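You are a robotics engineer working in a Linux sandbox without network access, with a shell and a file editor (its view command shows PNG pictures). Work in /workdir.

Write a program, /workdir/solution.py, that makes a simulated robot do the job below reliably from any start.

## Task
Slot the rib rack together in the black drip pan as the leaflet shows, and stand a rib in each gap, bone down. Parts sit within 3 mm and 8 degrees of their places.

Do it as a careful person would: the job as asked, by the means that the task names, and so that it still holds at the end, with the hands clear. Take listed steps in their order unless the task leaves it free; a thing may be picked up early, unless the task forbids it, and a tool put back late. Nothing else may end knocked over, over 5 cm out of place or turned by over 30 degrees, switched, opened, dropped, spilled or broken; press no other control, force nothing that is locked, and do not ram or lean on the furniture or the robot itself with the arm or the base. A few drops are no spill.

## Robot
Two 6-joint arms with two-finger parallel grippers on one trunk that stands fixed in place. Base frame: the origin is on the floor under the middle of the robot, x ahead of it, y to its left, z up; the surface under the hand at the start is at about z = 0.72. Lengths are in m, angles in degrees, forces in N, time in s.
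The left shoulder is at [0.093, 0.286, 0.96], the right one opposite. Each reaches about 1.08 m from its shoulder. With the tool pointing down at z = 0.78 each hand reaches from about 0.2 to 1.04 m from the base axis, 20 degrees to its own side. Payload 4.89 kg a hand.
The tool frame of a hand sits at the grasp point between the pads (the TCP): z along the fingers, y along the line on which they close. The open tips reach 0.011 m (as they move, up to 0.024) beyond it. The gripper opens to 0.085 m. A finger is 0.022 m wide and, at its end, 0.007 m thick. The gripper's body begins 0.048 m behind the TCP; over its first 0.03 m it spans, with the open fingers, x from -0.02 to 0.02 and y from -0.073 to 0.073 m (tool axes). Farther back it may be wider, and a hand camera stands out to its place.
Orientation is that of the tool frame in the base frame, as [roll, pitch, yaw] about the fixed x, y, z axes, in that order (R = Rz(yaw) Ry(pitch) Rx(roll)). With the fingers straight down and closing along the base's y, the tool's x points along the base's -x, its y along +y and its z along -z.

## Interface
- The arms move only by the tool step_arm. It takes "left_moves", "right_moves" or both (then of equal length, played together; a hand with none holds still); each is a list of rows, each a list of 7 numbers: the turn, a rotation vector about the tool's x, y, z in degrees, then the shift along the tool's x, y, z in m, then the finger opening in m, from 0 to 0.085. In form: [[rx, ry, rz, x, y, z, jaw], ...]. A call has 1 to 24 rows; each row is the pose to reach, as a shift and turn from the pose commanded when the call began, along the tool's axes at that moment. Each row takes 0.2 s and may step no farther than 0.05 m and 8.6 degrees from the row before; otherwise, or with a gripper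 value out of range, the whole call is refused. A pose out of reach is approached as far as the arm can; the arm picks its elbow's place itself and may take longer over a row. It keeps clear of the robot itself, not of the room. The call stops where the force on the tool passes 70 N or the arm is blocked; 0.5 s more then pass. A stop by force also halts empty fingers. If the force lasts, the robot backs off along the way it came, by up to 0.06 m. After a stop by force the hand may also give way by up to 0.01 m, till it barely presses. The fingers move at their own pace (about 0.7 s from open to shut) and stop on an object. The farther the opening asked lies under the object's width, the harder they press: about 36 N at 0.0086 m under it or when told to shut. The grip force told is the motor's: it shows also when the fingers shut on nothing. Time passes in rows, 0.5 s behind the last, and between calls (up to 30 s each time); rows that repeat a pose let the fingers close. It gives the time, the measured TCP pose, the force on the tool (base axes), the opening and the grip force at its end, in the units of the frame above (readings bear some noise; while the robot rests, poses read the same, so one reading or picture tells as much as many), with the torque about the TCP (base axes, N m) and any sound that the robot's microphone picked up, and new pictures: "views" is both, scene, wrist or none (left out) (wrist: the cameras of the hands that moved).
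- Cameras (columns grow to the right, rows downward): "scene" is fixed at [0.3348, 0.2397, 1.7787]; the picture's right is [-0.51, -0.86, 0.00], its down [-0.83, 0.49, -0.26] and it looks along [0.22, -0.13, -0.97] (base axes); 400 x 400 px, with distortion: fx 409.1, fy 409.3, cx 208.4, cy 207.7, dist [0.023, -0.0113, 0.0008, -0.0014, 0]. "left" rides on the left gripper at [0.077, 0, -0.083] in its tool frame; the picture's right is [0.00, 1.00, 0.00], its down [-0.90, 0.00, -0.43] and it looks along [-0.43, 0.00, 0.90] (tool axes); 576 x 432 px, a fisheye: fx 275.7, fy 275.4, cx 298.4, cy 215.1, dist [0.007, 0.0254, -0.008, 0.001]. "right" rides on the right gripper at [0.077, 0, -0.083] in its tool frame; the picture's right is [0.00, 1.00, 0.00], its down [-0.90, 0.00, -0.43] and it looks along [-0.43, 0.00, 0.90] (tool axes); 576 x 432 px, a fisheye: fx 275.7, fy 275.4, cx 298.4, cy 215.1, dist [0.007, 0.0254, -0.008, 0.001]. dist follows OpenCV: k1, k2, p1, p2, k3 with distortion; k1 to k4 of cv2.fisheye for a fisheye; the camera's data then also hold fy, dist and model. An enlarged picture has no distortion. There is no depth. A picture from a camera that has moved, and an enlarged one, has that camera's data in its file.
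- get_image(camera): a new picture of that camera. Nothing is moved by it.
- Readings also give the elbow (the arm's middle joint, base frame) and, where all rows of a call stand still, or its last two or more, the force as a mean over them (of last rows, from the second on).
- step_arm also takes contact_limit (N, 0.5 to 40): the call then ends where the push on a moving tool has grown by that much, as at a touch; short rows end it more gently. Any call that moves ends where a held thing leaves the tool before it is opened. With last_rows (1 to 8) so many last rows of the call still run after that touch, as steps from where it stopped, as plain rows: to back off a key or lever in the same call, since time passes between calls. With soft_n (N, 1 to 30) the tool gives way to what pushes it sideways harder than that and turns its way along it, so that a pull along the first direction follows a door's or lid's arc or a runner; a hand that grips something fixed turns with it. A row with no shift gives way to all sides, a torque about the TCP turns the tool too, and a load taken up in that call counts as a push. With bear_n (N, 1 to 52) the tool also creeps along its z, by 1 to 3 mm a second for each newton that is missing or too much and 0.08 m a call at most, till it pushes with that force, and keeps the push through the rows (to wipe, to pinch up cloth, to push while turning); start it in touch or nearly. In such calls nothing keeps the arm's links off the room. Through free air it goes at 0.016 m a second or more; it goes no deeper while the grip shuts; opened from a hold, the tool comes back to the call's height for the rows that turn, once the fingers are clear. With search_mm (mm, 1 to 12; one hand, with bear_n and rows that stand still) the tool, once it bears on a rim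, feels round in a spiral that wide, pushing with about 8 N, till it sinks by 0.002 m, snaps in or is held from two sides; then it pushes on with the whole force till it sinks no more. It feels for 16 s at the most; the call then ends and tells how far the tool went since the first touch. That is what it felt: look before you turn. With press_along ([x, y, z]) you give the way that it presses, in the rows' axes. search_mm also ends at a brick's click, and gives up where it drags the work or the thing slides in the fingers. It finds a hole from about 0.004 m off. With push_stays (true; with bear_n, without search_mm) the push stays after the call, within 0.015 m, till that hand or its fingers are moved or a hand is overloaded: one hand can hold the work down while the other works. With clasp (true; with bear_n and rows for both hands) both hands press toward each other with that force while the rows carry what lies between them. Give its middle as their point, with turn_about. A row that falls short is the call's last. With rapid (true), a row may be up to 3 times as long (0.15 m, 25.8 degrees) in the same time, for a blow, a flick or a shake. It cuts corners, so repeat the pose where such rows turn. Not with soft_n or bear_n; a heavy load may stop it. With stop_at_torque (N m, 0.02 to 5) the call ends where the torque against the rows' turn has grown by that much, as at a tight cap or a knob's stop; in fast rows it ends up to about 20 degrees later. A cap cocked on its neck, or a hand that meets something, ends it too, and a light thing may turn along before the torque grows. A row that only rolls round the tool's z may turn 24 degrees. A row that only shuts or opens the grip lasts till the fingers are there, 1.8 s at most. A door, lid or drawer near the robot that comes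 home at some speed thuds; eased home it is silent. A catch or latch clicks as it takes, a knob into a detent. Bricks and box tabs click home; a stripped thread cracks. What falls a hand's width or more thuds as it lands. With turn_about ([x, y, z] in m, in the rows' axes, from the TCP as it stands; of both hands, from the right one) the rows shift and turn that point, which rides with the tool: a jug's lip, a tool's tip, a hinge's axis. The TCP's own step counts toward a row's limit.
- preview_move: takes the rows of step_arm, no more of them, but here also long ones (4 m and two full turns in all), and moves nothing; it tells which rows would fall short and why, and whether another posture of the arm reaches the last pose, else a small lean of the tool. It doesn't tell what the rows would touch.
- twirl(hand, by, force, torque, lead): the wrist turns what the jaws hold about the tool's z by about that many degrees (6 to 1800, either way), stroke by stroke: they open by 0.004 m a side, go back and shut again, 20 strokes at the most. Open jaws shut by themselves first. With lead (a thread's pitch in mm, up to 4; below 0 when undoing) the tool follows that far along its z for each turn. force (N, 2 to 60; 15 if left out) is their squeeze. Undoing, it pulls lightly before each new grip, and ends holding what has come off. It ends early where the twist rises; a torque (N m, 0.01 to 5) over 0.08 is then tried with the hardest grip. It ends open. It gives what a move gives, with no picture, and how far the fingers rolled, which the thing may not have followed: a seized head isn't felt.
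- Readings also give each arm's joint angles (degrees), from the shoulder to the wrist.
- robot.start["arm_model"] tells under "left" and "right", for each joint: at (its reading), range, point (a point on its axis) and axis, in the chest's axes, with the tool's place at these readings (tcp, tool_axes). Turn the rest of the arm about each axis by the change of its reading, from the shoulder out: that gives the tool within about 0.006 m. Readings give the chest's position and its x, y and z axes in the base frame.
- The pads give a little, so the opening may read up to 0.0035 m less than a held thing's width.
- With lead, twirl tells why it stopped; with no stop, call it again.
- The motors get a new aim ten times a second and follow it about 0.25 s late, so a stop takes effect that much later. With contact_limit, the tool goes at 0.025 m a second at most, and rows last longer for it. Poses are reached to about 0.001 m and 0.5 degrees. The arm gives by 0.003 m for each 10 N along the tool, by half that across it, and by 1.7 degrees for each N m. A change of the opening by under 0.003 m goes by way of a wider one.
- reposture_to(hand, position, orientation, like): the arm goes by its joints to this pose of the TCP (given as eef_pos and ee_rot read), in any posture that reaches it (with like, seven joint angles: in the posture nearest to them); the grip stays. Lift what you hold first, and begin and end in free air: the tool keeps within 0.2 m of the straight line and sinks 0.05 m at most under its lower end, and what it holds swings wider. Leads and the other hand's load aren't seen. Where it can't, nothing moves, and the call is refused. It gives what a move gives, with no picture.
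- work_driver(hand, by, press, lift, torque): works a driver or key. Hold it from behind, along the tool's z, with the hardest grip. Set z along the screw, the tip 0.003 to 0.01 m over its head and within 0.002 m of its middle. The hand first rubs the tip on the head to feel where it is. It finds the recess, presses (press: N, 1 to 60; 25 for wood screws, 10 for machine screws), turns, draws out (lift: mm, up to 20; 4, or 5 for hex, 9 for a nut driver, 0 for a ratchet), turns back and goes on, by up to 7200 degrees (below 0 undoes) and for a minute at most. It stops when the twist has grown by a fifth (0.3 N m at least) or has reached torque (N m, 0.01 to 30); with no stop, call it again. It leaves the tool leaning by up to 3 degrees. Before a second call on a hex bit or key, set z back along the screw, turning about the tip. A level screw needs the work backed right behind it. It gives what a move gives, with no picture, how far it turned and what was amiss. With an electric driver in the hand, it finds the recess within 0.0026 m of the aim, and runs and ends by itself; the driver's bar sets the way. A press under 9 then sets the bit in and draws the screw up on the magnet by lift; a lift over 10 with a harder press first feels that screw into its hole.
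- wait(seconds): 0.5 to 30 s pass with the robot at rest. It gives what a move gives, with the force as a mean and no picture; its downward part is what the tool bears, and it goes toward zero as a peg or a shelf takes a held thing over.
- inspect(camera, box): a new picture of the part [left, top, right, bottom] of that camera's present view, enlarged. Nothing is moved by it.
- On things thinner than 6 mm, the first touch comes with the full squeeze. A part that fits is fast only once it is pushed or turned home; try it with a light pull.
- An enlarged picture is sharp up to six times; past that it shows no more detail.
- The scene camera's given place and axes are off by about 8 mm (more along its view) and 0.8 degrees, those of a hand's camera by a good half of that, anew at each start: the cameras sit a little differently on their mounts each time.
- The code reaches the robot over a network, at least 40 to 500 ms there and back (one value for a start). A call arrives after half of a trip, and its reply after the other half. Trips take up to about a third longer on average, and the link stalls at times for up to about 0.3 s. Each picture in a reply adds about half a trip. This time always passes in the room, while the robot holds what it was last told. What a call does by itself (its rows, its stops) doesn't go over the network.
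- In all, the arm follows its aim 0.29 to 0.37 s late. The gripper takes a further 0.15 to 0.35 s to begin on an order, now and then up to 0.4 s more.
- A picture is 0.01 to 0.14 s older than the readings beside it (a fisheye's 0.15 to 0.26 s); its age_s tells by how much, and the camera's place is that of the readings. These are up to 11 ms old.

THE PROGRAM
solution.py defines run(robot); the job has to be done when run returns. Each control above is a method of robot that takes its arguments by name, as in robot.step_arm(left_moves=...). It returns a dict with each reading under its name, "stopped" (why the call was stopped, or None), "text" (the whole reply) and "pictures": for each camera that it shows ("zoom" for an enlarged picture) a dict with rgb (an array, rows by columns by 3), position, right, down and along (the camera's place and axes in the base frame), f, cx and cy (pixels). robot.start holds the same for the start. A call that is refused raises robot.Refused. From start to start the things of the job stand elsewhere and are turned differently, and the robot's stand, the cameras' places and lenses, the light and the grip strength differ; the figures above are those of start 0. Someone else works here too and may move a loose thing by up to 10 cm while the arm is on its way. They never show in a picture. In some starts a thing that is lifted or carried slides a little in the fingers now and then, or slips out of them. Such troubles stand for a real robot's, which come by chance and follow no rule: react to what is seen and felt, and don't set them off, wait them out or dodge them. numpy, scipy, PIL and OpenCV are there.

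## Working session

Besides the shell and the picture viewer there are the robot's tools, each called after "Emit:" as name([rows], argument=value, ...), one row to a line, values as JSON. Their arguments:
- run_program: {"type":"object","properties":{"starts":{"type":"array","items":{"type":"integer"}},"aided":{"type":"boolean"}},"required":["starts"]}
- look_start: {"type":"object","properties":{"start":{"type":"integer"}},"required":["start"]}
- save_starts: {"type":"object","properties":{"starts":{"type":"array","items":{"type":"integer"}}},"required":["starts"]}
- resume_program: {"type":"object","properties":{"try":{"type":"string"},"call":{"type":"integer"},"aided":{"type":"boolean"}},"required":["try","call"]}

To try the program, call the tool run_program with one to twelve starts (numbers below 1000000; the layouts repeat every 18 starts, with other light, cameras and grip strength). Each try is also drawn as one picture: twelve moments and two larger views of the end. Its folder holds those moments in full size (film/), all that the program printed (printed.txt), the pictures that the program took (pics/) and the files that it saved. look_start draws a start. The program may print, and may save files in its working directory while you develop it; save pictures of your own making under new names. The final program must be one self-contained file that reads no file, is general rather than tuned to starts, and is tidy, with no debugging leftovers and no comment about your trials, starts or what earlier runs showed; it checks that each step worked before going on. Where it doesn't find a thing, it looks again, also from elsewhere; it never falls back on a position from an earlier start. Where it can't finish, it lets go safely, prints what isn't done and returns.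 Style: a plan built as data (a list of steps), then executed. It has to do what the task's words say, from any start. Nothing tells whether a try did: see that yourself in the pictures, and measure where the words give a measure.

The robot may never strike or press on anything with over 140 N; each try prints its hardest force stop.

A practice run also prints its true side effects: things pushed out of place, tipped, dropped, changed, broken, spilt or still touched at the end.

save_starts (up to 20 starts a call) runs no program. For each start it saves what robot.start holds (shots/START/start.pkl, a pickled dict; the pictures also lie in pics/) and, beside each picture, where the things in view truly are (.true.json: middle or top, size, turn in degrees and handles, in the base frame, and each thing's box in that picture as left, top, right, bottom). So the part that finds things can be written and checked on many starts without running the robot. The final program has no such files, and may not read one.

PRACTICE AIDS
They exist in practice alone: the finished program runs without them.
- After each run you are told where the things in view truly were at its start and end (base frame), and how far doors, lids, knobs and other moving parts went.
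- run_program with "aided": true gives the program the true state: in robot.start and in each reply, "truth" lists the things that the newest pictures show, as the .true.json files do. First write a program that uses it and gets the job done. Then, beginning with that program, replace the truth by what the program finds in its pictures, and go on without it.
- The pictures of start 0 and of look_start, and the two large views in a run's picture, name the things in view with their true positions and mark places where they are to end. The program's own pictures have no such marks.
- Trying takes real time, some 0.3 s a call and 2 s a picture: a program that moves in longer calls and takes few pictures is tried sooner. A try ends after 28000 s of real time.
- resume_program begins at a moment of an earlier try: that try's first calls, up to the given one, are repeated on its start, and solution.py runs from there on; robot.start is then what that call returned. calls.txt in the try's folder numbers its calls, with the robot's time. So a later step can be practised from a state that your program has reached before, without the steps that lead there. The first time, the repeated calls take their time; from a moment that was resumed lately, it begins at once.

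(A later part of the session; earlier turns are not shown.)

```bash
cd /workdir; ls; wc -l src/*.py; cat dev/build.py; cat src/00_head.py src/10_geometry.py src/20_camera.py
```

```text
dev
pics
runs
shots
solution.py
src
start0
tab.py
   53 src/00_head.py
   94 src/10_geometry.py
  108 src/20_camera.py
  140 src/30_arm.py
   70 src/40_calibration.py
  144 src/41_fitting.py
   41 src/42_pan.py
   88 src/43_plates.py
   76 src/44_ribs.py
  104 src/50_moves.py
  116 src/55_looking.py
   73 src/57_grips.py
  138 src/60_handling.py
  161 src/65_job.py
   36 src/70_plan.py
 1442 total
import sys,glob
parts=[open(f).read().rstrip('\n') for f in sorted(glob.glob('/workdir/src/[0-9]*.py'))]
src='\n\n\n'.join(parts)+'\n'
open('/workdir/dev/prog.py','w').write(src)
for extra in sys.argv[1:]: src+='\n\n'+open(f'/workdir/dev/{extra}.py').read()
open('/workdir/solution.py','w').write(src)
compile(src,'solution','exec'); print(len(src.split('\n')),'lines')
"""Slots the rib rack together in the drip pan and stands a rib in each gap.

The job is the list PLAN at the end of this file. Everything is found with the two hand cameras,
which are first calibrated against the still scene. A pose is a 4 x 4 matrix in the base frame;
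a thing's own frame sits at its middle, with x along its length and z up.
"""
from contextlib import suppress
from dataclasses import dataclass
from functools import cached_property
from itertools import combinations, product

import cv2
import numpy as np
from scipy.optimize import least_squares
from scipy.spatial.transform import Rotation

TABLE = 0.72
UP = np.array([0.0, 0.0, 1.0])

# Length, thickness and height of the things.
SIZE = {
    "pan": (0.19, 0.31, 0.024),
    "stand": (0.29, 0.174, 0.021),
    "rail": (0.27, 0.003, 0.036),
    "divider": (0.12, 0.003, 0.064),
    "rib": (0.144, 0.038, 0.052),
    "bone": (0.144, 0.026, 0.018),
    "leaflet": (0.44, 0.08, 0.28),
}
LEAFLET_LEAN = 20
# Height of a part's foot over the table where it belongs, and the way down from its first touch.
SEAT_FOOT = {"rail": 0.004, "divider": 0.010, "rib": 0.040}
ENTRY = {"rail": 0.018, "divider": 0.030, "rib": 0.034}
GROOVES = (-0.07, -0.035, 0.0, 0.035, 0.07)
GROOVE_FOOT = 0.008


class Trouble(Exception):
    """A step cannot be finished."""


@dataclass(eq=False)
class Thing:
    kind: str
    pose: np.ndarray

    @property
    def size(self):
        return np.array(SIZE[self.kind])

    @property
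    def place(self):
        return self.pose[:3, 3]
# ---------------------------------------------------------------- geometry

def shift(x=0.0, y=0.0, z=0.0):
    pose = np.eye(4)
    pose[:3, 3] = x, y, z
    return pose


def turn(axis, degrees):
    i, j = {"x": (1, 2), "y": (2, 0), "z": (0, 1)}[axis]
    c, s = np.cos(np.radians(degrees)), np.sin(np.radians(degrees))
    pose = np.eye(4)
    pose[i, i], pose[i, j], pose[j, i], pose[j, j] = c, -s, s, c
    return pose


def twist(vector):
    """The pose made of a shift (m) and a rotation vector (radians)."""
    pose = shift(*vector[:3])
    pose[:3, :3] = Rotation.from_rotvec(vector[3:]).as_matrix()
    return pose


def untwist(pose):
    return np.r_[pose[:3, 3], Rotation.from_matrix(pose[:3, :3]).as_rotvec()]


def inverse(pose):
    return np.linalg.inv(pose)


def carry(pose, points):
    return np.asarray(points, float) @ pose[:3, :3].T + pose[:3, 3]


def unit(vectors):
    return vectors / np.maximum(np.linalg.norm(vectors, axis=-1, keepdims=True), 1e-12)


def raised(pose, height):
    return shift(z=height) @ pose


def heading(pose):
    """The yaw of a thing or a tool, read from its y axis."""
    return np.degrees(np.arctan2(-pose[0, 1], pose[1, 1]))


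def levelled(pose):
    """The level pose at the same place whose x axis heads the same way."""
    return shift(*pose[:3, 3]) @ turn("z", np.degrees(np.arctan2(pose[1, 0], pose[0, 0])))


def tilt(pose, axis=2):
    """The angle between one of a pose's axes and straight up."""
    return np.degrees(np.arccos(np.clip(pose[2, axis], -1, 1)))


def apart(a, b):
    """Distance and angle between two poses."""
    change = untwist(inverse(a) @ b)
    return np.linalg.norm(change[:3]), np.degrees(np.linalg.norm(change[3:]))


def downward(yaw=0.0, pitch=0.0, roll=0.0):
    """A tool that points down; pitch leans its tips toward +x, roll toward +y."""
    return turn("z", yaw) @ turn("x", roll) @ turn("y", 180 - pitch)


def between(a, b, share):
    """A pose on the way from a to b; the yaw never passes through the robot's own direction."""
    yaw_a, yaw_b = heading(a), heading(b)
    lean_a, lean_b = (turn("z", -yaw_a) @ a)[:3, :3], (turn("z", -yaw_b) @ b)[:3, :3]
    change = Rotation.from_matrix(lean_a.T @ lean_b).as_rotvec()
    pose = shift(*(a[:3, 3] + share * (b[:3, 3] - a[:3, 3])))
    pose[:3, :3] = (turn("z", yaw_a + share * (yaw_b - yaw_a))[:3, :3] @ lean_a
                    @ Rotation.from_rotvec(share * change).as_matrix())
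    return pose


def nearest_on(path, pose):
    """The pose on a path that lies nearest to this one."""
    stops = [between(a, b, share) for a, b in zip(path, path[1:]) for share in np.linspace(0, 1, 13)]
    return min(stops, key=lambda stop: np.linalg.norm(stop[:3, 3] - pose[:3, 3]))


def box_distance(points, thing):
    """Signed distance of points from a thing's bounding box."""
    beyond = np.abs(carry(inverse(thing.pose), points)) - thing.size / 2
    return np.linalg.norm(np.maximum(beyond, 0), axis=-1) + np.minimum(beyond.max(axis=-1), 0)


def lattice(*ranges):
    return np.array(list(product(*ranges)), float)
# ---------------------------------------------------------------- pictures

def pixel_values(image, pixels):
    flat = np.clip(pixels, -9, 9999).astype(np.float32).reshape(-1, 2)
    padded = np.resize(flat, (len(flat) // 1024 + 1, 1024, 2))
    values = cv2.remap(image, padded, None, cv2.INTER_LINEAR).reshape(-1, *image.shape[2:])
    return values[:len(flat)].reshape(pixels.shape[:-1] + image.shape[2:])


def ramp(values, low, high):
    return np.clip((values - low) / (high - low), 0, 1)


class View:
    """A hand camera's picture, placed with that hand's present calibration."""

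    def __init__(self, hand, picture, tool, opening):
        self.hand, self.tool, self.opening = hand, tool, opening
        self.rgb = np.asarray(picture["rgb"], np.uint8)
        self.focal = np.array([picture["f"], picture.get("fy", picture["f"])])
        self.centre = np.array([picture["cx"], picture["cy"]])
        self.fisheye = picture["dist"] if picture.get("model") == "fisheye" else None
        given = shift(*picture["position"])
        given[:3, :3] = Rotation.from_matrix(
            np.column_stack([picture["right"], picture["down"], picture["along"]])).as_matrix()
        self.given = given

    @property
    def pose(self):
        return self.given @ self.hand.mount

    @property
    def eye(self):
        return self.pose[:3, 3]

    def spread(self, angle):
        k, square = self.fisheye, angle * angle
        return angle * (1 + square * (k[0] + square * (k[1] + square * (k[2] + square * k[3]))))

    def project(self, points):
        local = carry(inverse(self.pose), points)
        side, depth = local[..., :2], local[..., 2:]
        if self.fisheye is None:
            return self.centre + self.focal * side / np.maximum(depth, 1e-6)
        radius = np.maximum(np.linalg.norm(side, axis=-1, keepdims=True), 1e-9)
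        angle = np.minimum(np.arctan2(radius, depth), 1.6)
        return self.centre + self.focal * side / radius * self.spread(angle)

    @cached_property
    def open_area(self):
        """1 where the picture shows the room, 0 on the gripper and outside the lens's circle."""
        mask = np.zeros(self.rgb.shape[:2], np.uint8)
        if self.fisheye is None:
            mask[:] = 1
        else:
            cv2.circle(mask, tuple(int(c) for c in self.centre), int(1.1 * self.focal[0]), 1, -1)
        for piece in gripper_pieces(self.opening):
            corners = cv2.convexHull(self.project(carry(self.tool, piece)).astype(np.float32))
            cv2.fillConvexPoly(mask, np.clip(corners, -4000, 4000).astype(np.int32), 0)
        mask[:1], mask[-1:], mask[:, :1], mask[:, -1:] = 0, 0, 0, 0
        return cv2.erode(mask, np.ones((7, 7), np.uint8)).astype(np.float32)

    @cached_property
    def colour(self):
        return cv2.GaussianBlur(self.rgb.astype(np.float32), (0, 0), 0.7)

    @cached_property
    def lightness(self):
        """Brightness, with 1 for the usual brightness of the room."""
        grey = self.colour.max(axis=2)
        return grey / float(np.percentile(grey[self.open_area > 0], 65))

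    @cached_property
    def redness(self):
        red, green, blue = np.moveaxis(self.colour, 2, 0)
        return (red - np.maximum(green, blue)) / (red + 12)

    @cached_property
    def meatiness(self):
        return ramp(self.redness, 0.32, 0.48)

    @cached_property
    def darkness(self):
        return 1 - ramp(self.lightness, 0.38, 0.6)

    @cached_property
    def woodiness(self):
        red, green, blue = np.moveaxis(self.colour, 2, 0)
        yellow = (np.minimum(red, green) - blue) / (green + 12)
        return ramp(yellow, 0.16, 0.4) * ramp(self.redness, 0.02, 0.1) * (1 - ramp(self.redness, 0.38, 0.48))

    @cached_property
    def sheen(self):
        """High on bare metal that mirrors the sky, lower on wood, leaves and the pan."""
        return np.log(self.colour[..., 2] + 10) - 0.6 * np.log(self.colour[..., 0] + 10)

    def sample(self, image, points):
        """The values of an image of this view at places in the room."""
        return pixel_values(image, self.project(points))

    def bearings(self, pixels):
        """Unit rays of a fisheye's pixels, in the camera's own axes."""
        side = (pixels - self.centre) / self.focal
        radius = np.maximum(np.linalg.norm(side, axis=-1, keepdims=True), 1e-9)
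        angle = radius.copy()
        for _ in range(12):
            angle += radius - self.spread(angle)
        return np.concatenate([side / radius * np.sin(angle), np.cos(angle)], axis=-1)
```

```bash
cd /workdir; cat src/30_arm.py src/40_calibration.py src/41_fitting.py
```

```text
# ---------------------------------------------------------------- arms

PARKED = {"left": shift(0.36, 0.38, 1.05) @ downward(), "right": shift(0.42, -0.55, 1.05) @ downward()}
FINGER_TIP = 0.024
CAMERA = np.array([0.077, 0.0, -0.083])


def tip_reach(opening):
    """How far the finger tips stand out beyond the TCP at this opening."""
    return FINGER_TIP - 0.057 * (1 - np.sqrt(1 - ((opening / 2 - 0.005) / 0.057) ** 2))


def hand_points(opening):
    """Points on the surface of the fingers, knuckles, body and camera, in the tool frame."""
    tip, half = tip_reach(opening), opening / 2
    across = (-0.011, -0.0055, 0.0, 0.0055, 0.011)
    one_side = np.vstack([
        lattice(across, half + np.array([0.001, 0.0035, 0.0065]), [tip]),
        lattice(across, half + np.array([0.0065, 0.013]), tip - np.array([0.0065, 0.015, 0.025])),
        lattice((-0.014, 0.0, 0.014), half + np.array([0.012, 0.019, 0.026, 0.032]), [tip - 0.047]),
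        lattice((-0.02, 0.0, 0.02), (0.02, 0.04, 0.06, min(0.073, 0.062 + half / 3)), (-0.05, -0.075)),
    ])
    camera = CAMERA + lattice((-0.02, 0.0, 0.02), (-0.018, 0.0, 0.018), (-0.02, 0.02))
    flange = lattice((-0.03, 0.03), (-0.03, 0.03), (-0.11, -0.15))
    return np.vstack([one_side, one_side * [1, -1, 1], camera, flange])


def gripper_pieces(opening):
    """Convex pieces that together cover what a hand's camera sees of its gripper."""
    tip, half = tip_reach(opening), opening / 2
    finger = lattice((-0.012, 0.012), half + np.array([-0.001, 0.008]), (tip + 0.001, tip - 0.04))
    back = lattice((-0.012, 0.012), half + np.array([0.0, 0.014]), (tip - 0.007, tip - 0.04))
    knuckle = lattice((-0.018, 0.018), half + np.array([-0.002, 0.032]), (tip - 0.042, tip - 0.055))
    links = lattice((-0.02, 0.02), (0.008, 0.07), (-0.07, -0.09))
    side = [np.vstack([finger, back]), np.vstack([back[1::2], knuckle]), np.vstack([knuckle, links])]
    return side + [piece * [1, -1, 1] for piece in side] + [lattice((0, 0.036), (-0.04, 0, 0.04), (-0.069, -0.09))]


class Hand:
    """One arm with its gripper and camera. `aim` is the pose that it was last told."""

    STRETCH = 0.803

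    def __init__(self, robot, side):
        self.robot, self.side = robot, side
        self.outward = 1 if side == "left" else -1
        model = robot.start["arm_model"][side]
        self.base = np.array(model["point"][0]) + robot.start["chest position"]
        self.reply = robot.start
        self.aim, self.readings = self.measured, 1
        self.jaw = min(self.width, 0.085)
        self.mount = np.eye(4)
        self.load = self.held = None

    @property
    def measured(self):
        pose = shift(*self.reply[self.side + "_eef_pos"])
        pose[:3, :3] = Rotation.from_euler("xyz", self.reply[self.side + "_ee_rot"], degrees=True).as_matrix()
        return pose

    @property
    def width(self):
        return self.reply[self.side + "_width"]

    @property
    def force(self):
        return np.array(self.reply[self.side + "_force"])

    @property
    def parked(self):
        return apart(self.aim, PARKED[self.side])[0] < 0.02

    def holds(self, thing):
        """Whether the fingers stand as far apart as the thing is wide between them."""
        width = thing.size[np.abs(self.held[:3, 1]).argmax()]
        return abs(self.width - width) < (0.0018 if width < 0.01 else 0.007)

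    def limb(self, tool):
        """Elbow, first wrist joint and sideways axis of the arm, and how far it is stretched."""
        wrist = tool[:3, 3] - 0.242 * tool[:3, 2]
        x, y, _ = wrist - self.base
        angle = np.arctan2(y, x) + self.outward * np.arcsin(min(1.0, 0.134 / np.hypot(x, y)))
        side = np.array([-np.sin(angle), np.cos(angle), 0.0])
        joint = wrist - 0.1 * unit(np.cross(tool[:3, 2], side)) + 0.134 * self.outward * side
        stretch = np.linalg.norm(joint - self.base)
        line = (joint - self.base) / stretch
        along = (0.425 ** 2 - 0.392 ** 2 + stretch ** 2) / (2 * stretch)
        rise = np.sqrt(max(0.425 ** 2 - along ** 2, 0.0))
        elbow = self.base + along * line + rise * unit(UP - line[2] * line)
        return elbow, joint, self.outward * side, stretch

    def reaches(self, tool):
        return self.limb(tool)[3] < self.STRETCH

    def play(self, poses, **options):
        """Runs through poses, one a row. Returns why the arm stopped, or None."""
        for first in range(0, len(poses), 24):
            part, back = poses[first:first + 24], inverse(self.aim)
            changes = [untwist(back @ pose) for pose in part]
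            rows = [[*map(float, np.degrees(c[3:])), *map(float, c[:3]), float(self.jaw)] for c in changes]
            self.reply = self.robot.step_arm(**{self.side + "_moves": rows}, **options)
            stopped = self.reply["stopped"]
            if stopped:
                on_line = "row's line" in stopped
                self.aim = nearest_on([self.aim] + part, self.measured) if on_line else self.measured
                self.readings = 1 if on_line else 0
                return stopped
            # The aim is not told after a stop, so it is averaged from the readings that follow.
            self.readings = min(self.readings + 1, 8)
            error = untwist(inverse(part[-1]) @ self.measured)
            loaded = np.linalg.norm(self.force) > 4.5
            self.aim = part[-1] @ twist(error * (0 if loaded else 1 / self.readings))
        return None

    def move(self, *goals, step=0.04, settle=0, **options):
        """Moves through the goals in straight lines, then rests for `settle` rows."""
        poses, last = [], self.aim
        for goal in goals:
            distance, angle = apart(last, goal)
            angle = max(angle, abs(heading(goal) - heading(last)))
            count = int(np.ceil(max(distance / step, angle / 6.5, 1)))
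            poses += [between(last, goal, k / count) for k in range(1, count + 1)]
            last = goal
        return self.play(poses + [last] * settle, **options)

    def feel_round(self, width):
        """Bears down lightly and feels round in a spiral till the held part sinks."""
        down = [float(part) for part in -self.aim[2, :3]]
        self.play([self.aim] * 2, bear_n=8, search_mm=width, press_along=down)
        self.aim, self.readings = self.measured, 0

    def set_jaw(self, opening):
        self.jaw = opening
        return self.play([self.aim])

    def view(self, reply, name):
        return View(self, reply["pictures"][name], self.measured, self.width)

    def look(self):
        return self.view(self.robot.get_image(camera=self.side), self.side)
# ---------------------------------------------------------------- calibration

def landmarks(view):
    """Rays and descriptors of the marks that a picture shows."""
    grey = cv2.createCLAHE(2.0, (6, 6)).apply(cv2.cvtColor(view.rgb, cv2.COLOR_RGB2GRAY))
    finder = cv2.SIFT_create(1500, 3, 0.02, 10, 1.4, True)
    points, descriptors = finder.detectAndCompute(grey, view.open_area.astype(np.uint8))
    return view.bearings(np.array([point.pt for point in points]).reshape(-1, 2)), descriptors


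def ray_misses(a, b, rays_a, rays_b):
    """By what angle the rays of two cameras miss each other."""
    one, other = rays_a @ a[:3, :3].T, rays_b @ b[:3, :3].T
    base = unit(b[:3, 3] - a[:3, 3])
    normal_one, normal_other = np.cross(base, one), np.cross(base, other)
    scale = np.sqrt((normal_one ** 2).sum(1) + (normal_other ** 2).sum(1) + 1e-4)
    return (normal_one * other).sum(1) / scale


def meeting_points(a, b, rays_a, rays_b):
    """Where the rays of two cameras meet, for those that do so at a clear angle."""
    one, other = rays_a @ a[:3, :3].T, rays_b @ b[:3, :3].T
    normal = np.cross(one, other)
    distance = (np.cross(b[:3, 3] - a[:3, 3], other) * normal).sum(1) / np.maximum((normal ** 2).sum(1), 1e-9)
    meet = (np.abs(ray_misses(a, b, rays_a, rays_b)) < 0.002) & (np.linalg.norm(normal, axis=1) > 0.12) & (distance > 0)
    return (a[:3, 3] + distance[:, None] * one)[meet]


def calibrate(views):
    """Sets each camera's mount so that the rays to the same marks meet. Returns where they meet."""
    hands = list({view.hand.side: view.hand for view in views}.values())
    marks = [landmarks(view) for view in views]
    pairs = []
    for i, j in combinations(range(len(views)), 2):
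        if min(len(marks[i][0]), len(marks[j][0])) < 2:
            continue
        matches = cv2.BFMatcher().knnMatch(marks[i][1], marks[j][1], k=2)
        index = np.array([(m.queryIdx, m.trainIdx) for m, n in matches if m.distance < 0.75 * n.distance], int)
        rays = [marks[k][0][index.reshape(-1, 2)[:, n]] for n, k in enumerate((i, j))]
        likely = np.abs(ray_misses(views[i].pose, views[j].pose, *rays)) < 0.05
        pairs.append((views[i], views[j], rays[0][likely], rays[1][likely]))

    def misses(mounts):
        for hand, mount in zip(hands, mounts.reshape(-1, 6)):
            hand.mount = twist(mount)
        return np.concatenate([ray_misses(a.pose, b.pose, *rays) for a, b, *rays in pairs])

    mounts = np.zeros(6 * len(hands))
    for scale in (0.01, 0.003, 0.001):
        mounts = least_squares(lambda m: np.r_[misses(m), 0.05 * m], mounts, loss="cauchy", f_scale=scale,
                               x_scale=0.005, max_nfev=25).x
    misses(mounts)
    return np.vstack([meeting_points(a.pose, b.pose, *rays) for a, b, *rays in pairs])


def find_leaflet(marks, pan):
    """The leaning sheet behind the pan, from the printed marks that stand over the table there."""
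    x, y, z = (marks - (*pan.place[:2], TABLE)).T
    foot = x - z * np.tan(np.radians(LEAFLET_LEAN))
    on = (z > 0.04) & (z < 0.27) & (foot > 0.1) & (foot < 0.45) & (np.abs(y) < 0.4)
    line = np.array([0.0, np.median(foot[on]) if on.any() else 0.0])
    for width in (0.03, 0.015, 0.01):
        on &= np.abs(foot - np.polyval(line, y)) < width
        if on.sum() < 20:
            return None
        line = np.polyfit(y[on], foot[on], 1)
    middle = np.percentile(y[on], (1, 99)).mean()
    place = shift(*(pan.place[:2] + (np.polyval(line, middle), middle)), TABLE)
    return Thing("leaflet", place @ turn("z", 90 - np.degrees(np.arctan(line[0]))) @ turn("x", LEAFLET_LEAN)
                 @ shift(0, -SIZE["leaflet"][1] / 2, SIZE["leaflet"][2] / 2))
# ---------------------------------------------------------------- finding shapes in pictures

CELL = 0.004


def plan_view(views, feature, height, centre, half):
    """A feature of the pictures laid out on a level plane: its grid, mean value and whether it was seen."""
    xs, ys = (c + np.arange(-h, h + CELL / 2, CELL) for c, h in zip(centre[:2], half))
    grid = np.stack([*np.meshgrid(xs, ys, indexing="ij"), np.full((len(xs), len(ys)), height)], axis=-1)
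    total, weight = np.zeros(grid.shape[:2]), np.zeros(grid.shape[:2])
    for view in views:
        steepness = np.maximum(unit(view.eye - grid)[..., 2], 0)
        share = view.sample(view.open_area, grid) * steepness ** 4
        total += share * view.sample(getattr(view, feature), grid)
        weight += share
    return grid, (total / np.maximum(weight, 1e-6)).astype(np.float32), weight > 0.02


def match_rectangle(grid, values, seen, size, yaws, band, margin=0.016):
    """How well a rectangle, high inside its rim and low around it, fits at each cell, and at which yaw."""
    radius = int(np.hypot(*size[:2]) / 2 / CELL + margin / CELL) + 1
    cells = CELL * lattice(range(-radius, radius + 1), range(-radius, radius + 1), [0])
    signed = ((values - 0.5) * seen).astype(np.float32)
    scores = []
    for yaw in yaws:
        beyond = (np.abs(carry(turn("z", -yaw), cells))[:, :2] - np.array(size[:2]) / 2).max(axis=1)
        inner, outer = (beyond < 0) & (beyond > -band), (beyond > 0.002) & (beyond < margin)
        kernel = (inner / inner.sum() - outer / outer.sum()).reshape(2 * radius + 1, -1)
        scores.append(cv2.filter2D(signed, -1, kernel.astype(np.float32), borderType=cv2.BORDER_CONSTANT))
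    return np.max(scores, axis=0), np.asarray(yaws)[np.argmax(scores, axis=0)]


def along_lines(starts, ends, spacing):
    """Points on straight lines, and the direction of the line at each."""
    points, directions = [np.zeros((0, 3))], [np.zeros((0, 3))]
    lengths = np.linalg.norm(np.subtract(ends, starts), axis=-1)
    marks = np.r_[0, np.cumsum(lengths)]
    for start, end, length, passed in zip(starts, ends, lengths, marks):
        places = np.arange((spacing / 2 - passed) % spacing, length, spacing)
        direction = unit(np.subtract(end, start))
        points.append(start + places[:, None] * direction)
        directions.append(np.tile(direction, (len(places), 1)))
    return np.vstack(points), np.vstack(directions)


def silhouette(view, pose, corners, spacing):
    """The outline of a convex body as this view shows it, running so that its outside is on the left."""
    rays = unit(corners - carry(inverse(pose), view.eye))
    along = unit(rays.mean(axis=0))
    right = unit(np.cross(along, np.eye(3)[np.argmin(np.abs(along))]))
    flat = np.column_stack([rays @ right, rays @ np.cross(along, right)]) / np.maximum(rays @ along, 0.02)[:, None]
    ring = corners[cv2.convexHull(flat.astype(np.float32), returnPoints=False)[:, 0]]
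    return along_lines(ring, np.roll(ring, -1, axis=0), spacing)


def hidden(view, points, things):
    """Which points lie behind one of the things, as seen from this view."""
    covered = np.zeros(len(points), bool)
    for thing in things:
        back = inverse(thing.pose)
        eye = carry(back, view.eye)
        ray = carry(back, points) - eye
        ray[np.abs(ray) < 1e-9] = 1e-9
        near, far = np.sort([(sign * (thing.size / 2 + 0.002) - eye) / ray for sign in (-1, 1)], axis=0)
        covered |= (near.max(axis=1) < np.minimum(far.min(axis=1), 1)) & (far.min(axis=1) > 0)
    return covered


def fit_outline(thing, views, lines, response, freedom, reaches, covers=()):
    """Moves a thing's model onto the edges in the pictures.

    lines(view, pose) gives points and directions in the thing's frame; response(view, pixels, scale)
    rates each step of the pixel rows that cross them; freedom gives how far each of the three shifts
    and turns of the levelled thing may be in doubt (0 holds it fast). Returns the pose, the share of
    the points in view that lie on an edge, and their number.
    """
    pose = start = levelled(thing.pose)
    attitude, free = inverse(start) @ thing.pose, np.flatnonzero(freedom)
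    doubt = np.asarray(freedom, float)[free]
    for reach in reaches:
        slopes, offsets, weights = [], [], []
        for view in views:
            points, directions = (carry(attitude, part) for part in lines(view, pose @ attitude))
            world = carry(pose, points)
            pixels = view.project(world)
            tangent = unit(view.project(carry(pose, points + 1e-4 * directions)) - pixels)
            normal = tangent[:, ::-1] * [1, -1]
            slope = np.stack([((view.project(carry(pose @ twist(1e-4 * np.eye(6)[k]), points)) - pixels)
                               * normal).sum(axis=1) / 1e-4 for k in free], axis=1)
            scale = view.focal[0] / np.linalg.norm(world - view.eye, axis=1)
            limit = np.maximum(reach * scale, 2.0)
            steps = np.arange(-np.ceil(limit.max(initial=2)) - 8, np.ceil(limit.max(initial=2)) + 8.1, 0.5)
            rows = pixels[:, None] + steps[:, None] * normal[:, None]
            rating = response(view, rows, scale) * (np.abs(steps) <= limit[:, None])
            rating *= (1 - 0.4 * (steps / limit[:, None]) ** 2) * pixel_values(view.open_area, rows)
            best = np.clip(rating.argmax(axis=1), 1, len(steps) - 2)
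            before, peak, after = (rating[np.arange(len(best)), best + k] for k in (-1, 0, 1))
            offset = steps[best] + 0.25 * np.clip((after - before) / np.maximum(2 * peak - before - after, 1e-6), -1, 1)
            shown = (pixel_values(view.open_area, pixels) > 0.5) & ~hidden(view, world, covers)
            slopes.append(slope[shown] / scale[shown, None])
            offsets.append(offset[shown] / scale[shown])
            weights.append(np.clip(peak, 0, 1)[shown] * np.minimum(scale[shown] / 1500, 1) ** 2)
        slope, offset, weight = np.vstack(slopes), np.concatenate(offsets), np.concatenate(weights)
        if len(offset) < 8:
            return thing.pose, 0.0, 0
        moved, change = untwist(inverse(start) @ pose)[free], np.zeros(len(free))
        for width in reach * np.array([1, 0.6, 0.35, 0.25, 0.25]):
            trust = weight / (1 + ((offset - slope @ change) / width) ** 2) ** 2 / 0.002 ** 2
            change = np.linalg.solve(slope.T @ (slope * trust[:, None]) + np.diag(doubt ** -2.0),
                                     slope.T @ (offset * trust) - moved / doubt ** 2)
        pose = pose @ twist(np.eye(6)[free].T @ change)
    agree = (np.abs(offset - slope @ change) < 0.6 * reach) & (weight > 0.25 * np.percentile(weight, 75)) & (weight > 0)
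    return pose @ attitude, agree.mean(), int(agree.sum())


def step_across(values, gap=2):
    """The rise of the values across each step of their rows."""
    padded = np.pad(values, [(0, 0), (gap, gap)] + [(0, 0)] * (values.ndim - 2), mode="edge")
    return padded[:, 2 * gap:] - padded[:, :-2 * gap]


def rounded_ring(length, width, radius, height):
    """The corners of a level rectangle with round corners."""
    angles = np.radians(np.linspace(0, 90, 5))
    quarter = np.column_stack([length / 2 - radius * (1 - np.cos(angles)), width / 2 - radius * (1 - np.sin(angles)),
                               np.full(5, height)])
    return np.vstack([quarter * [a, b, 1] for a in (1, -1) for b in (1, -1)])


def peaks(score, least, radius):
    """The cells that top their surroundings, the best first."""
    width = 2 * int(radius / CELL) + 1
    cells = np.argwhere((score >= cv2.dilate(score, np.ones((width, width), np.uint8))) & (score > least))
    return sorted(map(tuple, cells), key=lambda cell: -score[cell])


def best_views(views, point, count):
    """The views that show a point from nearest by."""
    shown = [view for view in views if view.sample(view.open_area, point[None])[0] > 0.5]
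    return sorted(shown, key=lambda view: np.linalg.norm(view.eye - point))[:count]


LEVEL = (0.05, 0.05, 0, 0, 0, 0.3)
FREE = (0.05, 0.05, 0.03, 0.3, 0.3, 0.3)
```

```bash
cd /workdir; cat src/42_pan.py src/43_plates.py src/44_ribs.py src/50_moves.py
```

```text
# ---------------------------------------------------------------- the pan and the stand

PAN_BODY = np.vstack([rounded_ring(0.1893, 0.3093, 0.017, height) for height in (0.0105, -0.0063)])


def refine_pan(pan, views, covers=(), reaches=(0.004, 0.002, 0.0012)):
    def response(view, rows, scale):
        light = pixel_values(view.lightness, rows)
        return step_across(np.minimum(light, 1.0)) / 0.25 * (1 - ramp(np.roll(light, 6, axis=1), 0.4, 0.6))

    return fit_outline(pan, views, lambda view, pose: silhouette(view, pose, PAN_BODY, 0.004), response,
                       LEVEL, reaches, covers)


def find_pan(views):
    grid, values, seen = plan_view(views, "darkness", TABLE + 0.018, (0.72, -0.05), (0.32, 0.55))
    score, yaw = match_rectangle(grid, values, seen, SIZE["pan"], np.arange(-45, 46, 3), 0.022)
    best = np.unravel_index(score.argmax(), score.shape)
    return Thing("pan", shift(*grid[best][:2], TABLE + SIZE["pan"][2] / 2) @ turn("z", yaw[best])), score[best]


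STAND_BODY = lattice((-0.145, 0.145), (-0.087, 0.087), (-0.0105, 0.0105))


def refine_stand(stand, views, covers=(), reaches=(0.008, 0.004, 0.002)):
    def response(view, rows, scale):
        return -step_across(pixel_values(view.woodiness, rows)) / 0.4

    return fit_outline(stand, views, lambda view, pose: silhouette(view, pose, STAND_BODY, 0.005), response,
                       LEVEL, reaches, covers)


def find_stand(views, near):
    grid, values, seen = plan_view(views, "woodiness", TABLE + 0.02, near, (0.3, 0.3))
    score, yaw = match_rectangle(grid, values, seen, SIZE["stand"], np.arange(-45, 46, 3), 0.04)
    best = np.unravel_index(score.argmax(), score.shape)
    rough = shift(*grid[best][:2], TABLE + SIZE["stand"][2] / 2) @ turn("z", yaw[best])
    # The dividers hide one side of the stand, so places to both sides are tried too.
    fits = [refine_stand(Thing("stand", rough @ shift(y=aside)), views) for aside in np.linspace(-0.036, 0.036, 7)]
    pose, share, _ = max(fits, key=lambda fit: fit[1])
    return Thing("stand", pose), share * (score[best] > 0.25)
# ---------------------------------------------------------------- the plates

SLOTS = np.array([-0.11, -0.055, 0.0, 0.055, 0.11])


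def upper_edge(kind, eye, spacing):
    """Points on a plate's upper edge, weighted by how well they show from the eye.

    Points in the slots and just beyond the ends, where no edge may show, have negative weights.
    """
    half, _, top = np.array(SIZE[kind]) / 2
    cut = 0.016 if kind == "divider" else 0.0
    corners = np.array([(half - cut, 0, top), (half, 0, top - cut - 1e-4), (half, 0, 0.013 - top)])
    ring = np.vstack([corners[::-1] * [-1, 1, 1], corners])
    points, directions = along_lines(ring[:-1], ring[1:], spacing)
    facing = (unit(eye - points) * np.cross(directions, (0, 1, 0))).sum(axis=1)
    weights = ramp(facing, 0.15, 0.6) * np.where(np.abs(directions[:, 2]) > 0.9, 0.2, 1) * spacing / 0.002
    bearing = (ring[:, 0] - eye[0]) / np.maximum(eye[2] - ring[:, 2], 0.01)
    outward = lattice((0.001, 0.002, 0.003, 0.005, 0.007, 0.009), [0], [0])
    gaps = [ring[bearing.argmin()] - outward, ring[bearing.argmax()] + outward]
    if kind == "rail":
        weights *= np.abs(points[:, :1] - SLOTS).min(axis=1) > 0.005
        gaps += [lattice(slot + np.array([-0.0015, 0, 0.0015]), [0], [top]) for slot in SLOTS]
    gaps = np.vstack(gaps)
    weights = np.r_[weights, -ramp(unit(eye - gaps)[:, 2], 0.15, 0.6)]
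    points = np.vstack([points, gaps])
    return points, weights * np.minimum(0.2 / np.linalg.norm(eye - points, axis=1), 1) ** 2


def edge_scores(kind, poses, views, covers=(), spacing=0.002):
    """For each of these poses of a plate, the share of its upper edge that shows as a bright line."""
    middle = poses[len(poses) // 2]
    total, shown = np.zeros(len(poses)), 0.0
    for view in views:
        points, weights = upper_edge(kind, carry(inverse(middle), view.eye), spacing)
        world = points @ poses[:, :3, :3].transpose(0, 2, 1) + poses[:, None, :3, 3]
        pixels = view.project(world)
        side = view.project(world + 0.0015 * poses[:, None, :3, 1]) - pixels
        side += 2.5 * unit(side)
        flanks = np.maximum(pixel_values(view.sheen, pixels + side), pixel_values(view.sheen, pixels - side))
        core = (pixel_values(view.sheen, pixels + 0.25 * side) + pixel_values(view.sheen, pixels - 0.25 * side)) / 2
        line = np.tanh(np.maximum(core - flanks, 0) / 0.25)
        weights = weights * ~hidden(view, carry(middle, points), covers) * pixel_values(view.open_area, pixels)
        total += (weights * (line - 0.35)).sum(axis=1)
        shown += np.maximum(weights, 0).sum(axis=1).max()
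    return 0.35 + total / max(shown, 12)


def search_pose(pose, score, spans):
    """The best pose nearby. Each of the spans is one round: (axis, half width, steps) for every axis tried."""
    best = 0.0
    for span in spans:
        changes = np.zeros((int(np.prod([steps for _, _, steps in span])), 6))
        changes[:, [axis for axis, _, _ in span]] = lattice(*[np.linspace(-half, half, steps) for _, half, steps in span])
        moves = np.tile(np.eye(4), (len(changes), 1, 1))
        moves[:, :3, :3], moves[:, :3, 3] = Rotation.from_rotvec(changes[:, 3:]).as_matrix(), changes[:, :3]
        scores = score(pose @ moves)
        best = scores.max()
        weights = np.maximum(scores - 0.985 * best, 0) + 1e-9
        pose = pose @ twist(weights @ changes / weights.sum())
    return pose, best


def refine_plate(plate, views, covers=()):
    """Fits a standing plate to its upper edge. Returns its pose and how much of that edge was seen."""
    rounds = (((0, 0.012, 5), (1, 0.007, 11), (5, 0.02, 3)), ((1, 0.0015, 7), (5, 0.012, 7)), ((0, 0.03, 121),),
              ((1, 0.001, 7), (5, 0.005, 5)))
    return search_pose(plate.pose, lambda poses: edge_scores(plate.kind, poses, views, covers), rounds)


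def find_plates(views, stand):
    """The plates that stand in the grooves."""
    plates = []
    for groove in GROOVES:
        found = []
        for kind, reach in (("rail", 0.01), ("divider", 0.1)):
            height = GROOVE_FOOT + (SIZE[kind][2] - SIZE["stand"][2]) / 2
            poses = np.array([stand.pose @ shift(along, groove + aside, height)
                              for along in np.arange(-reach, reach + 0.001, 0.005)
                              for aside in np.linspace(-0.006, 0.006, 9)])
            found += zip(edge_scores(kind, poses, views, spacing=0.005), (Thing(kind, pose) for pose in poses))
        taken = []
        for score, plate in sorted(found, key=lambda item: -item[0] - 0.1 * (item[1].kind == "rail")):
            if score > 0.45 and all(np.linalg.norm(plate.place - other.place) > (plate.size[0] + other.size[0]) / 2 - 0.01
                                   for other in taken):
                taken.append(plate)
        plates += taken
    return plates
# ---------------------------------------------------------------- the ribs

def rounded_block(size, radius):
    """Points on a block with round edges and corners."""
    ball = unit(lattice(*[(0, 0.42, 1)] * 3)[1:])
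    corner = np.array(size) / 2 - radius + radius * ball
    return np.vstack([corner * signs for signs in lattice(*[(1, -1)] * 3)])


RIB_BODY = rounded_block((0.1195, 0.0365, 0.0495), 0.0095)
BONE = shift(z=-0.014)


def refine_rib(rib, views, covers=(), freedom=LEVEL, reaches=(0.008, 0.004, 0.002, 0.0012)):
    def response(view, rows, scale):
        red = pixel_values(view.redness, rows)
        change = np.linalg.norm(step_across(pixel_values(view.colour, rows)), axis=-1)
        inside, outside = np.roll(red, 5, axis=1), np.roll(red, -5, axis=1)
        return change / 40 * ramp(inside, 0.3, 0.5) * ramp(inside - outside, 0.03, 0.25)

    def lines(view, pose):
        points, directions = silhouette(view, pose, RIB_BODY, 0.003)
        shown = ~hidden(view, carry(pose, points), [Thing("bone", pose @ BONE)])
        return points[shown], directions[shown]

    return fit_outline(rib, views, lines, response, freedom, reaches, covers)


def bone_evidence(pose, views):
    """How much more meat the end faces show over their middle than under it: over 0 if the bone is at -z."""
    total, weights = 0.0, 0.3
    for view, end in product(views, (1, -1)):
        facing = unit(carry(inverse(pose), view.eye) - (0.06 * end, 0, 0))[0] * end
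        over, under = (carry(pose, lattice([0.06 * end], (-0.006, 0, 0.006), [z])) for z in (0.013, -0.013))
        weight = ramp(facing, 0.25, 0.6) * view.sample(view.open_area, np.vstack([over, under])).min()
        total += weight * (view.sample(view.meatiness, over).mean() - view.sample(view.meatiness, under).mean())
        weights += weight
    return total / weights


def come_to_rest(pose):
    """A rib's pose, made level if it is nearly so."""
    level = levelled(pose)
    square = min((level @ turn("x", roll) for roll in (0, 90, 180, 270)), key=lambda other: apart(other, pose)[1])
    return square if apart(square, pose)[1] < 7 else pose


def find_ribs(views, centre, half, covers=()):
    """The ribs that lie within `half` of a centre, whichever way up."""
    guesses = []
    for foot in (0.002, SEAT_FOOT["rib"]):
        grid, values, seen = plan_view(views, "meatiness", TABLE + foot + 0.034, centre, half)
        score, yaw = match_rectangle(grid, values, seen, (0.118, 0.04), np.arange(-90, 90, 6), 0.02, 0.012)
        for cell in peaks(score, 0.3, 0.02)[:8]:
            flat = shift(*grid[cell][:2], TABLE + foot) @ turn("z", yaw[cell])
            guesses += [raised(flat, 0.026), raised(flat, 0.019) @ turn("x", 90)]
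    ribs = []
    for _ in range(2):
        fits = []
        for guess in guesses:
            near = best_views(views, guess[:3, 3], 6)
            others = [rib for rib in ribs if np.linalg.norm(rib.place - guess[:3, 3]) > 0.03]
            if len(near) > 1:
                pose, share, count = refine_rib(Thing("rib", guess), near, [*covers, *others], FREE,
                                                (0.012, 0.007, 0.004, 0.002))
                fits.append((share * (count > 60), pose, near))
        ribs = []
        for share, pose, near in sorted(fits, key=lambda fit: -fit[0]):
            rib = Thing("rib", come_to_rest(pose))
            if share > 0.58 and all(box_distance(pose[:3, 3], other) > 0.008 for other in ribs):
                upright = tilt(rib.pose) < 45
                if bone_evidence(rib.pose, near) < (-0.15 if upright else 0):
                    rib.pose = rib.pose @ turn("x", 180)
                ribs.append(rib)
        guesses = [rib.pose for rib in ribs]
    return ribs
# ---------------------------------------------------------------- getting about

CARRY_FOOT = TABLE + 0.115
SHRUB_CORNER = np.array([-0.23, 0.452])


def clearance(tool, opening, things):
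    """The least distance of a hand from the things and the table."""
    points = carry(tool, hand_points(opening))
    near = [thing for thing in things if box_distance(tool[:3, 3], thing) < 0.2]
    return min([box_distance(points, thing).min() for thing in near] + [points[:, 2].min() - TABLE])


class Mover:
    """Moves the hands about the table, clear of the shrub, the leaflet and each other."""

    def __init__(self, robot):
        self.hands = {side: Hand(robot, side) for side in ("right", "left")}
        self.shrub = self.leaflet = None

    def other(self, hand):
        return self.hands["left" if hand.side == "right" else "right"]

    def room(self, hand, tool):
        """Free space between an arm and the shrub at the table's left end."""
        if self.shrub is None:
            return 1.0
        elbow, joint, side, _ = hand.limb(tool)
        share = np.linspace(0, 1, 15)[:, None]
        points = np.vstack([elbow + share * (joint - elbow) - 0.007 * side, joint + 0.02 * side, tool[:3, 3]])
        radius = np.r_[0.062 - 0.016 * share[:, 0] ** 2, 0.043, 0.075]
        short = self.shrub - points[:, :2]
        return (np.linalg.norm(np.maximum(short, 0), axis=1) + np.minimum(short.max(axis=1), 0) - radius).min()

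    def allows(self, hand, tool):
        return hand.reaches(tool) and self.room(hand, tool) > 0

    def within_reach(self, hand, tool):
        """The nearest pose with the same orientation that the arm can take with room to spare."""
        home = unit((hand.base - tool[:3, 3]) * [1, 1, 0])
        tall = [self.leaflet] if self.leaflet else []
        for distance, way in product(np.arange(0, 0.4, 0.02), (home, [0, -1, 0], [-1, 0, 0])):
            moved = shift(*(distance * np.array(way))) @ tool
            if (hand.limb(moved)[3] < hand.STRETCH - 0.01 and self.room(hand, moved) > 0.02
                    and clearance(moved, 0.085, tall) > 0.03):
                return moved
        return PARKED[hand.side]

    def route(self, hand, goal):
        """Poses that lead to the goal by the shortest of a few ways that keep off the shrub and the leaflet."""
        start, escape = hand.aim, []
        if self.room(hand, start) < -0.004:
            start = self.within_reach(hand, start)
            escape = [start]

        def margins(pose):
            sheet = clearance(pose, hand.jaw, [self.leaflet]) if self.leaflet else 1.0
            return np.array([self.room(hand, pose), sheet, hand.STRETCH + 0.03 - hand.limb(pose)[3]])

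        wanted = np.minimum(np.minimum(margins(start), margins(goal)), 0.025) - 0.002
        asides = [shift(0, -0.1), shift(-0.08, -0.16), shift(-0.12, 0)]
        ways = [[]] + [[aside @ end] for aside in asides for end in (goal, start)]
        ways += [[one @ start, other @ goal] for one, other in product(asides, asides)]

        def shortfall(vias):
            path = [start, *vias, goal]
            poses = [between(a, b, share) for a, b in zip(path, path[1:]) for share in np.linspace(0.08, 1, 12)]
            return max(max((wanted - margins(pose)).max() for pose in poses), 0)

        best = next((vias for vias in ways if shortfall(vias) == 0), None)
        return [*escape, *(min(ways, key=shortfall) if best is None else best), goal]

    def go(self, hand, goal, settle=0):
        """Goes to a pose in the free air over the table; after a stop, once more from a little higher."""
        for _ in range(2):
            if not hand.move(*self.route(hand, goal), settle=settle):
                return
            if hand.load and not hand.holds(hand.load):
                return
            hand.move(raised(hand.aim, 0.03))
        raise Trouble(f"the {hand.side} hand's way is blocked")

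    def travel(self, hand, goal, settle=2):
        self.park(self.other(hand))
        self.go(hand, goal, settle)

    def park(self, hand):
        if not hand.parked:
            self.go(hand, PARKED[hand.side])

    def nearer_hand(self, point):
        tool = shift(point[0], point[1], TABLE + 0.2) @ downward()
        return min(self.hands.values(),
                   key=lambda hand: apart(self.within_reach(hand, tool), tool)[0] + 0.03 * hand.parked)

    def view_from(self, hand, point, distance, yaw=0, pitch=0, roll=0):
        """A picture of a point, taken from that distance or from as near as the arm can."""
        tool = downward(yaw, pitch, roll)
        tool[:3, 3] = point - tool[:3, :3] @ (distance * unit(np.array([-0.25, 0, 0.97])) + CAMERA)
        tool[2, 3] = max(tool[2, 3], TABLE + (0.25 if hand.load else 0.16))
        if not hand.load:
            hand.jaw = 0.085
        self.travel(hand, self.within_reach(hand, tool))
        return hand.look()
```

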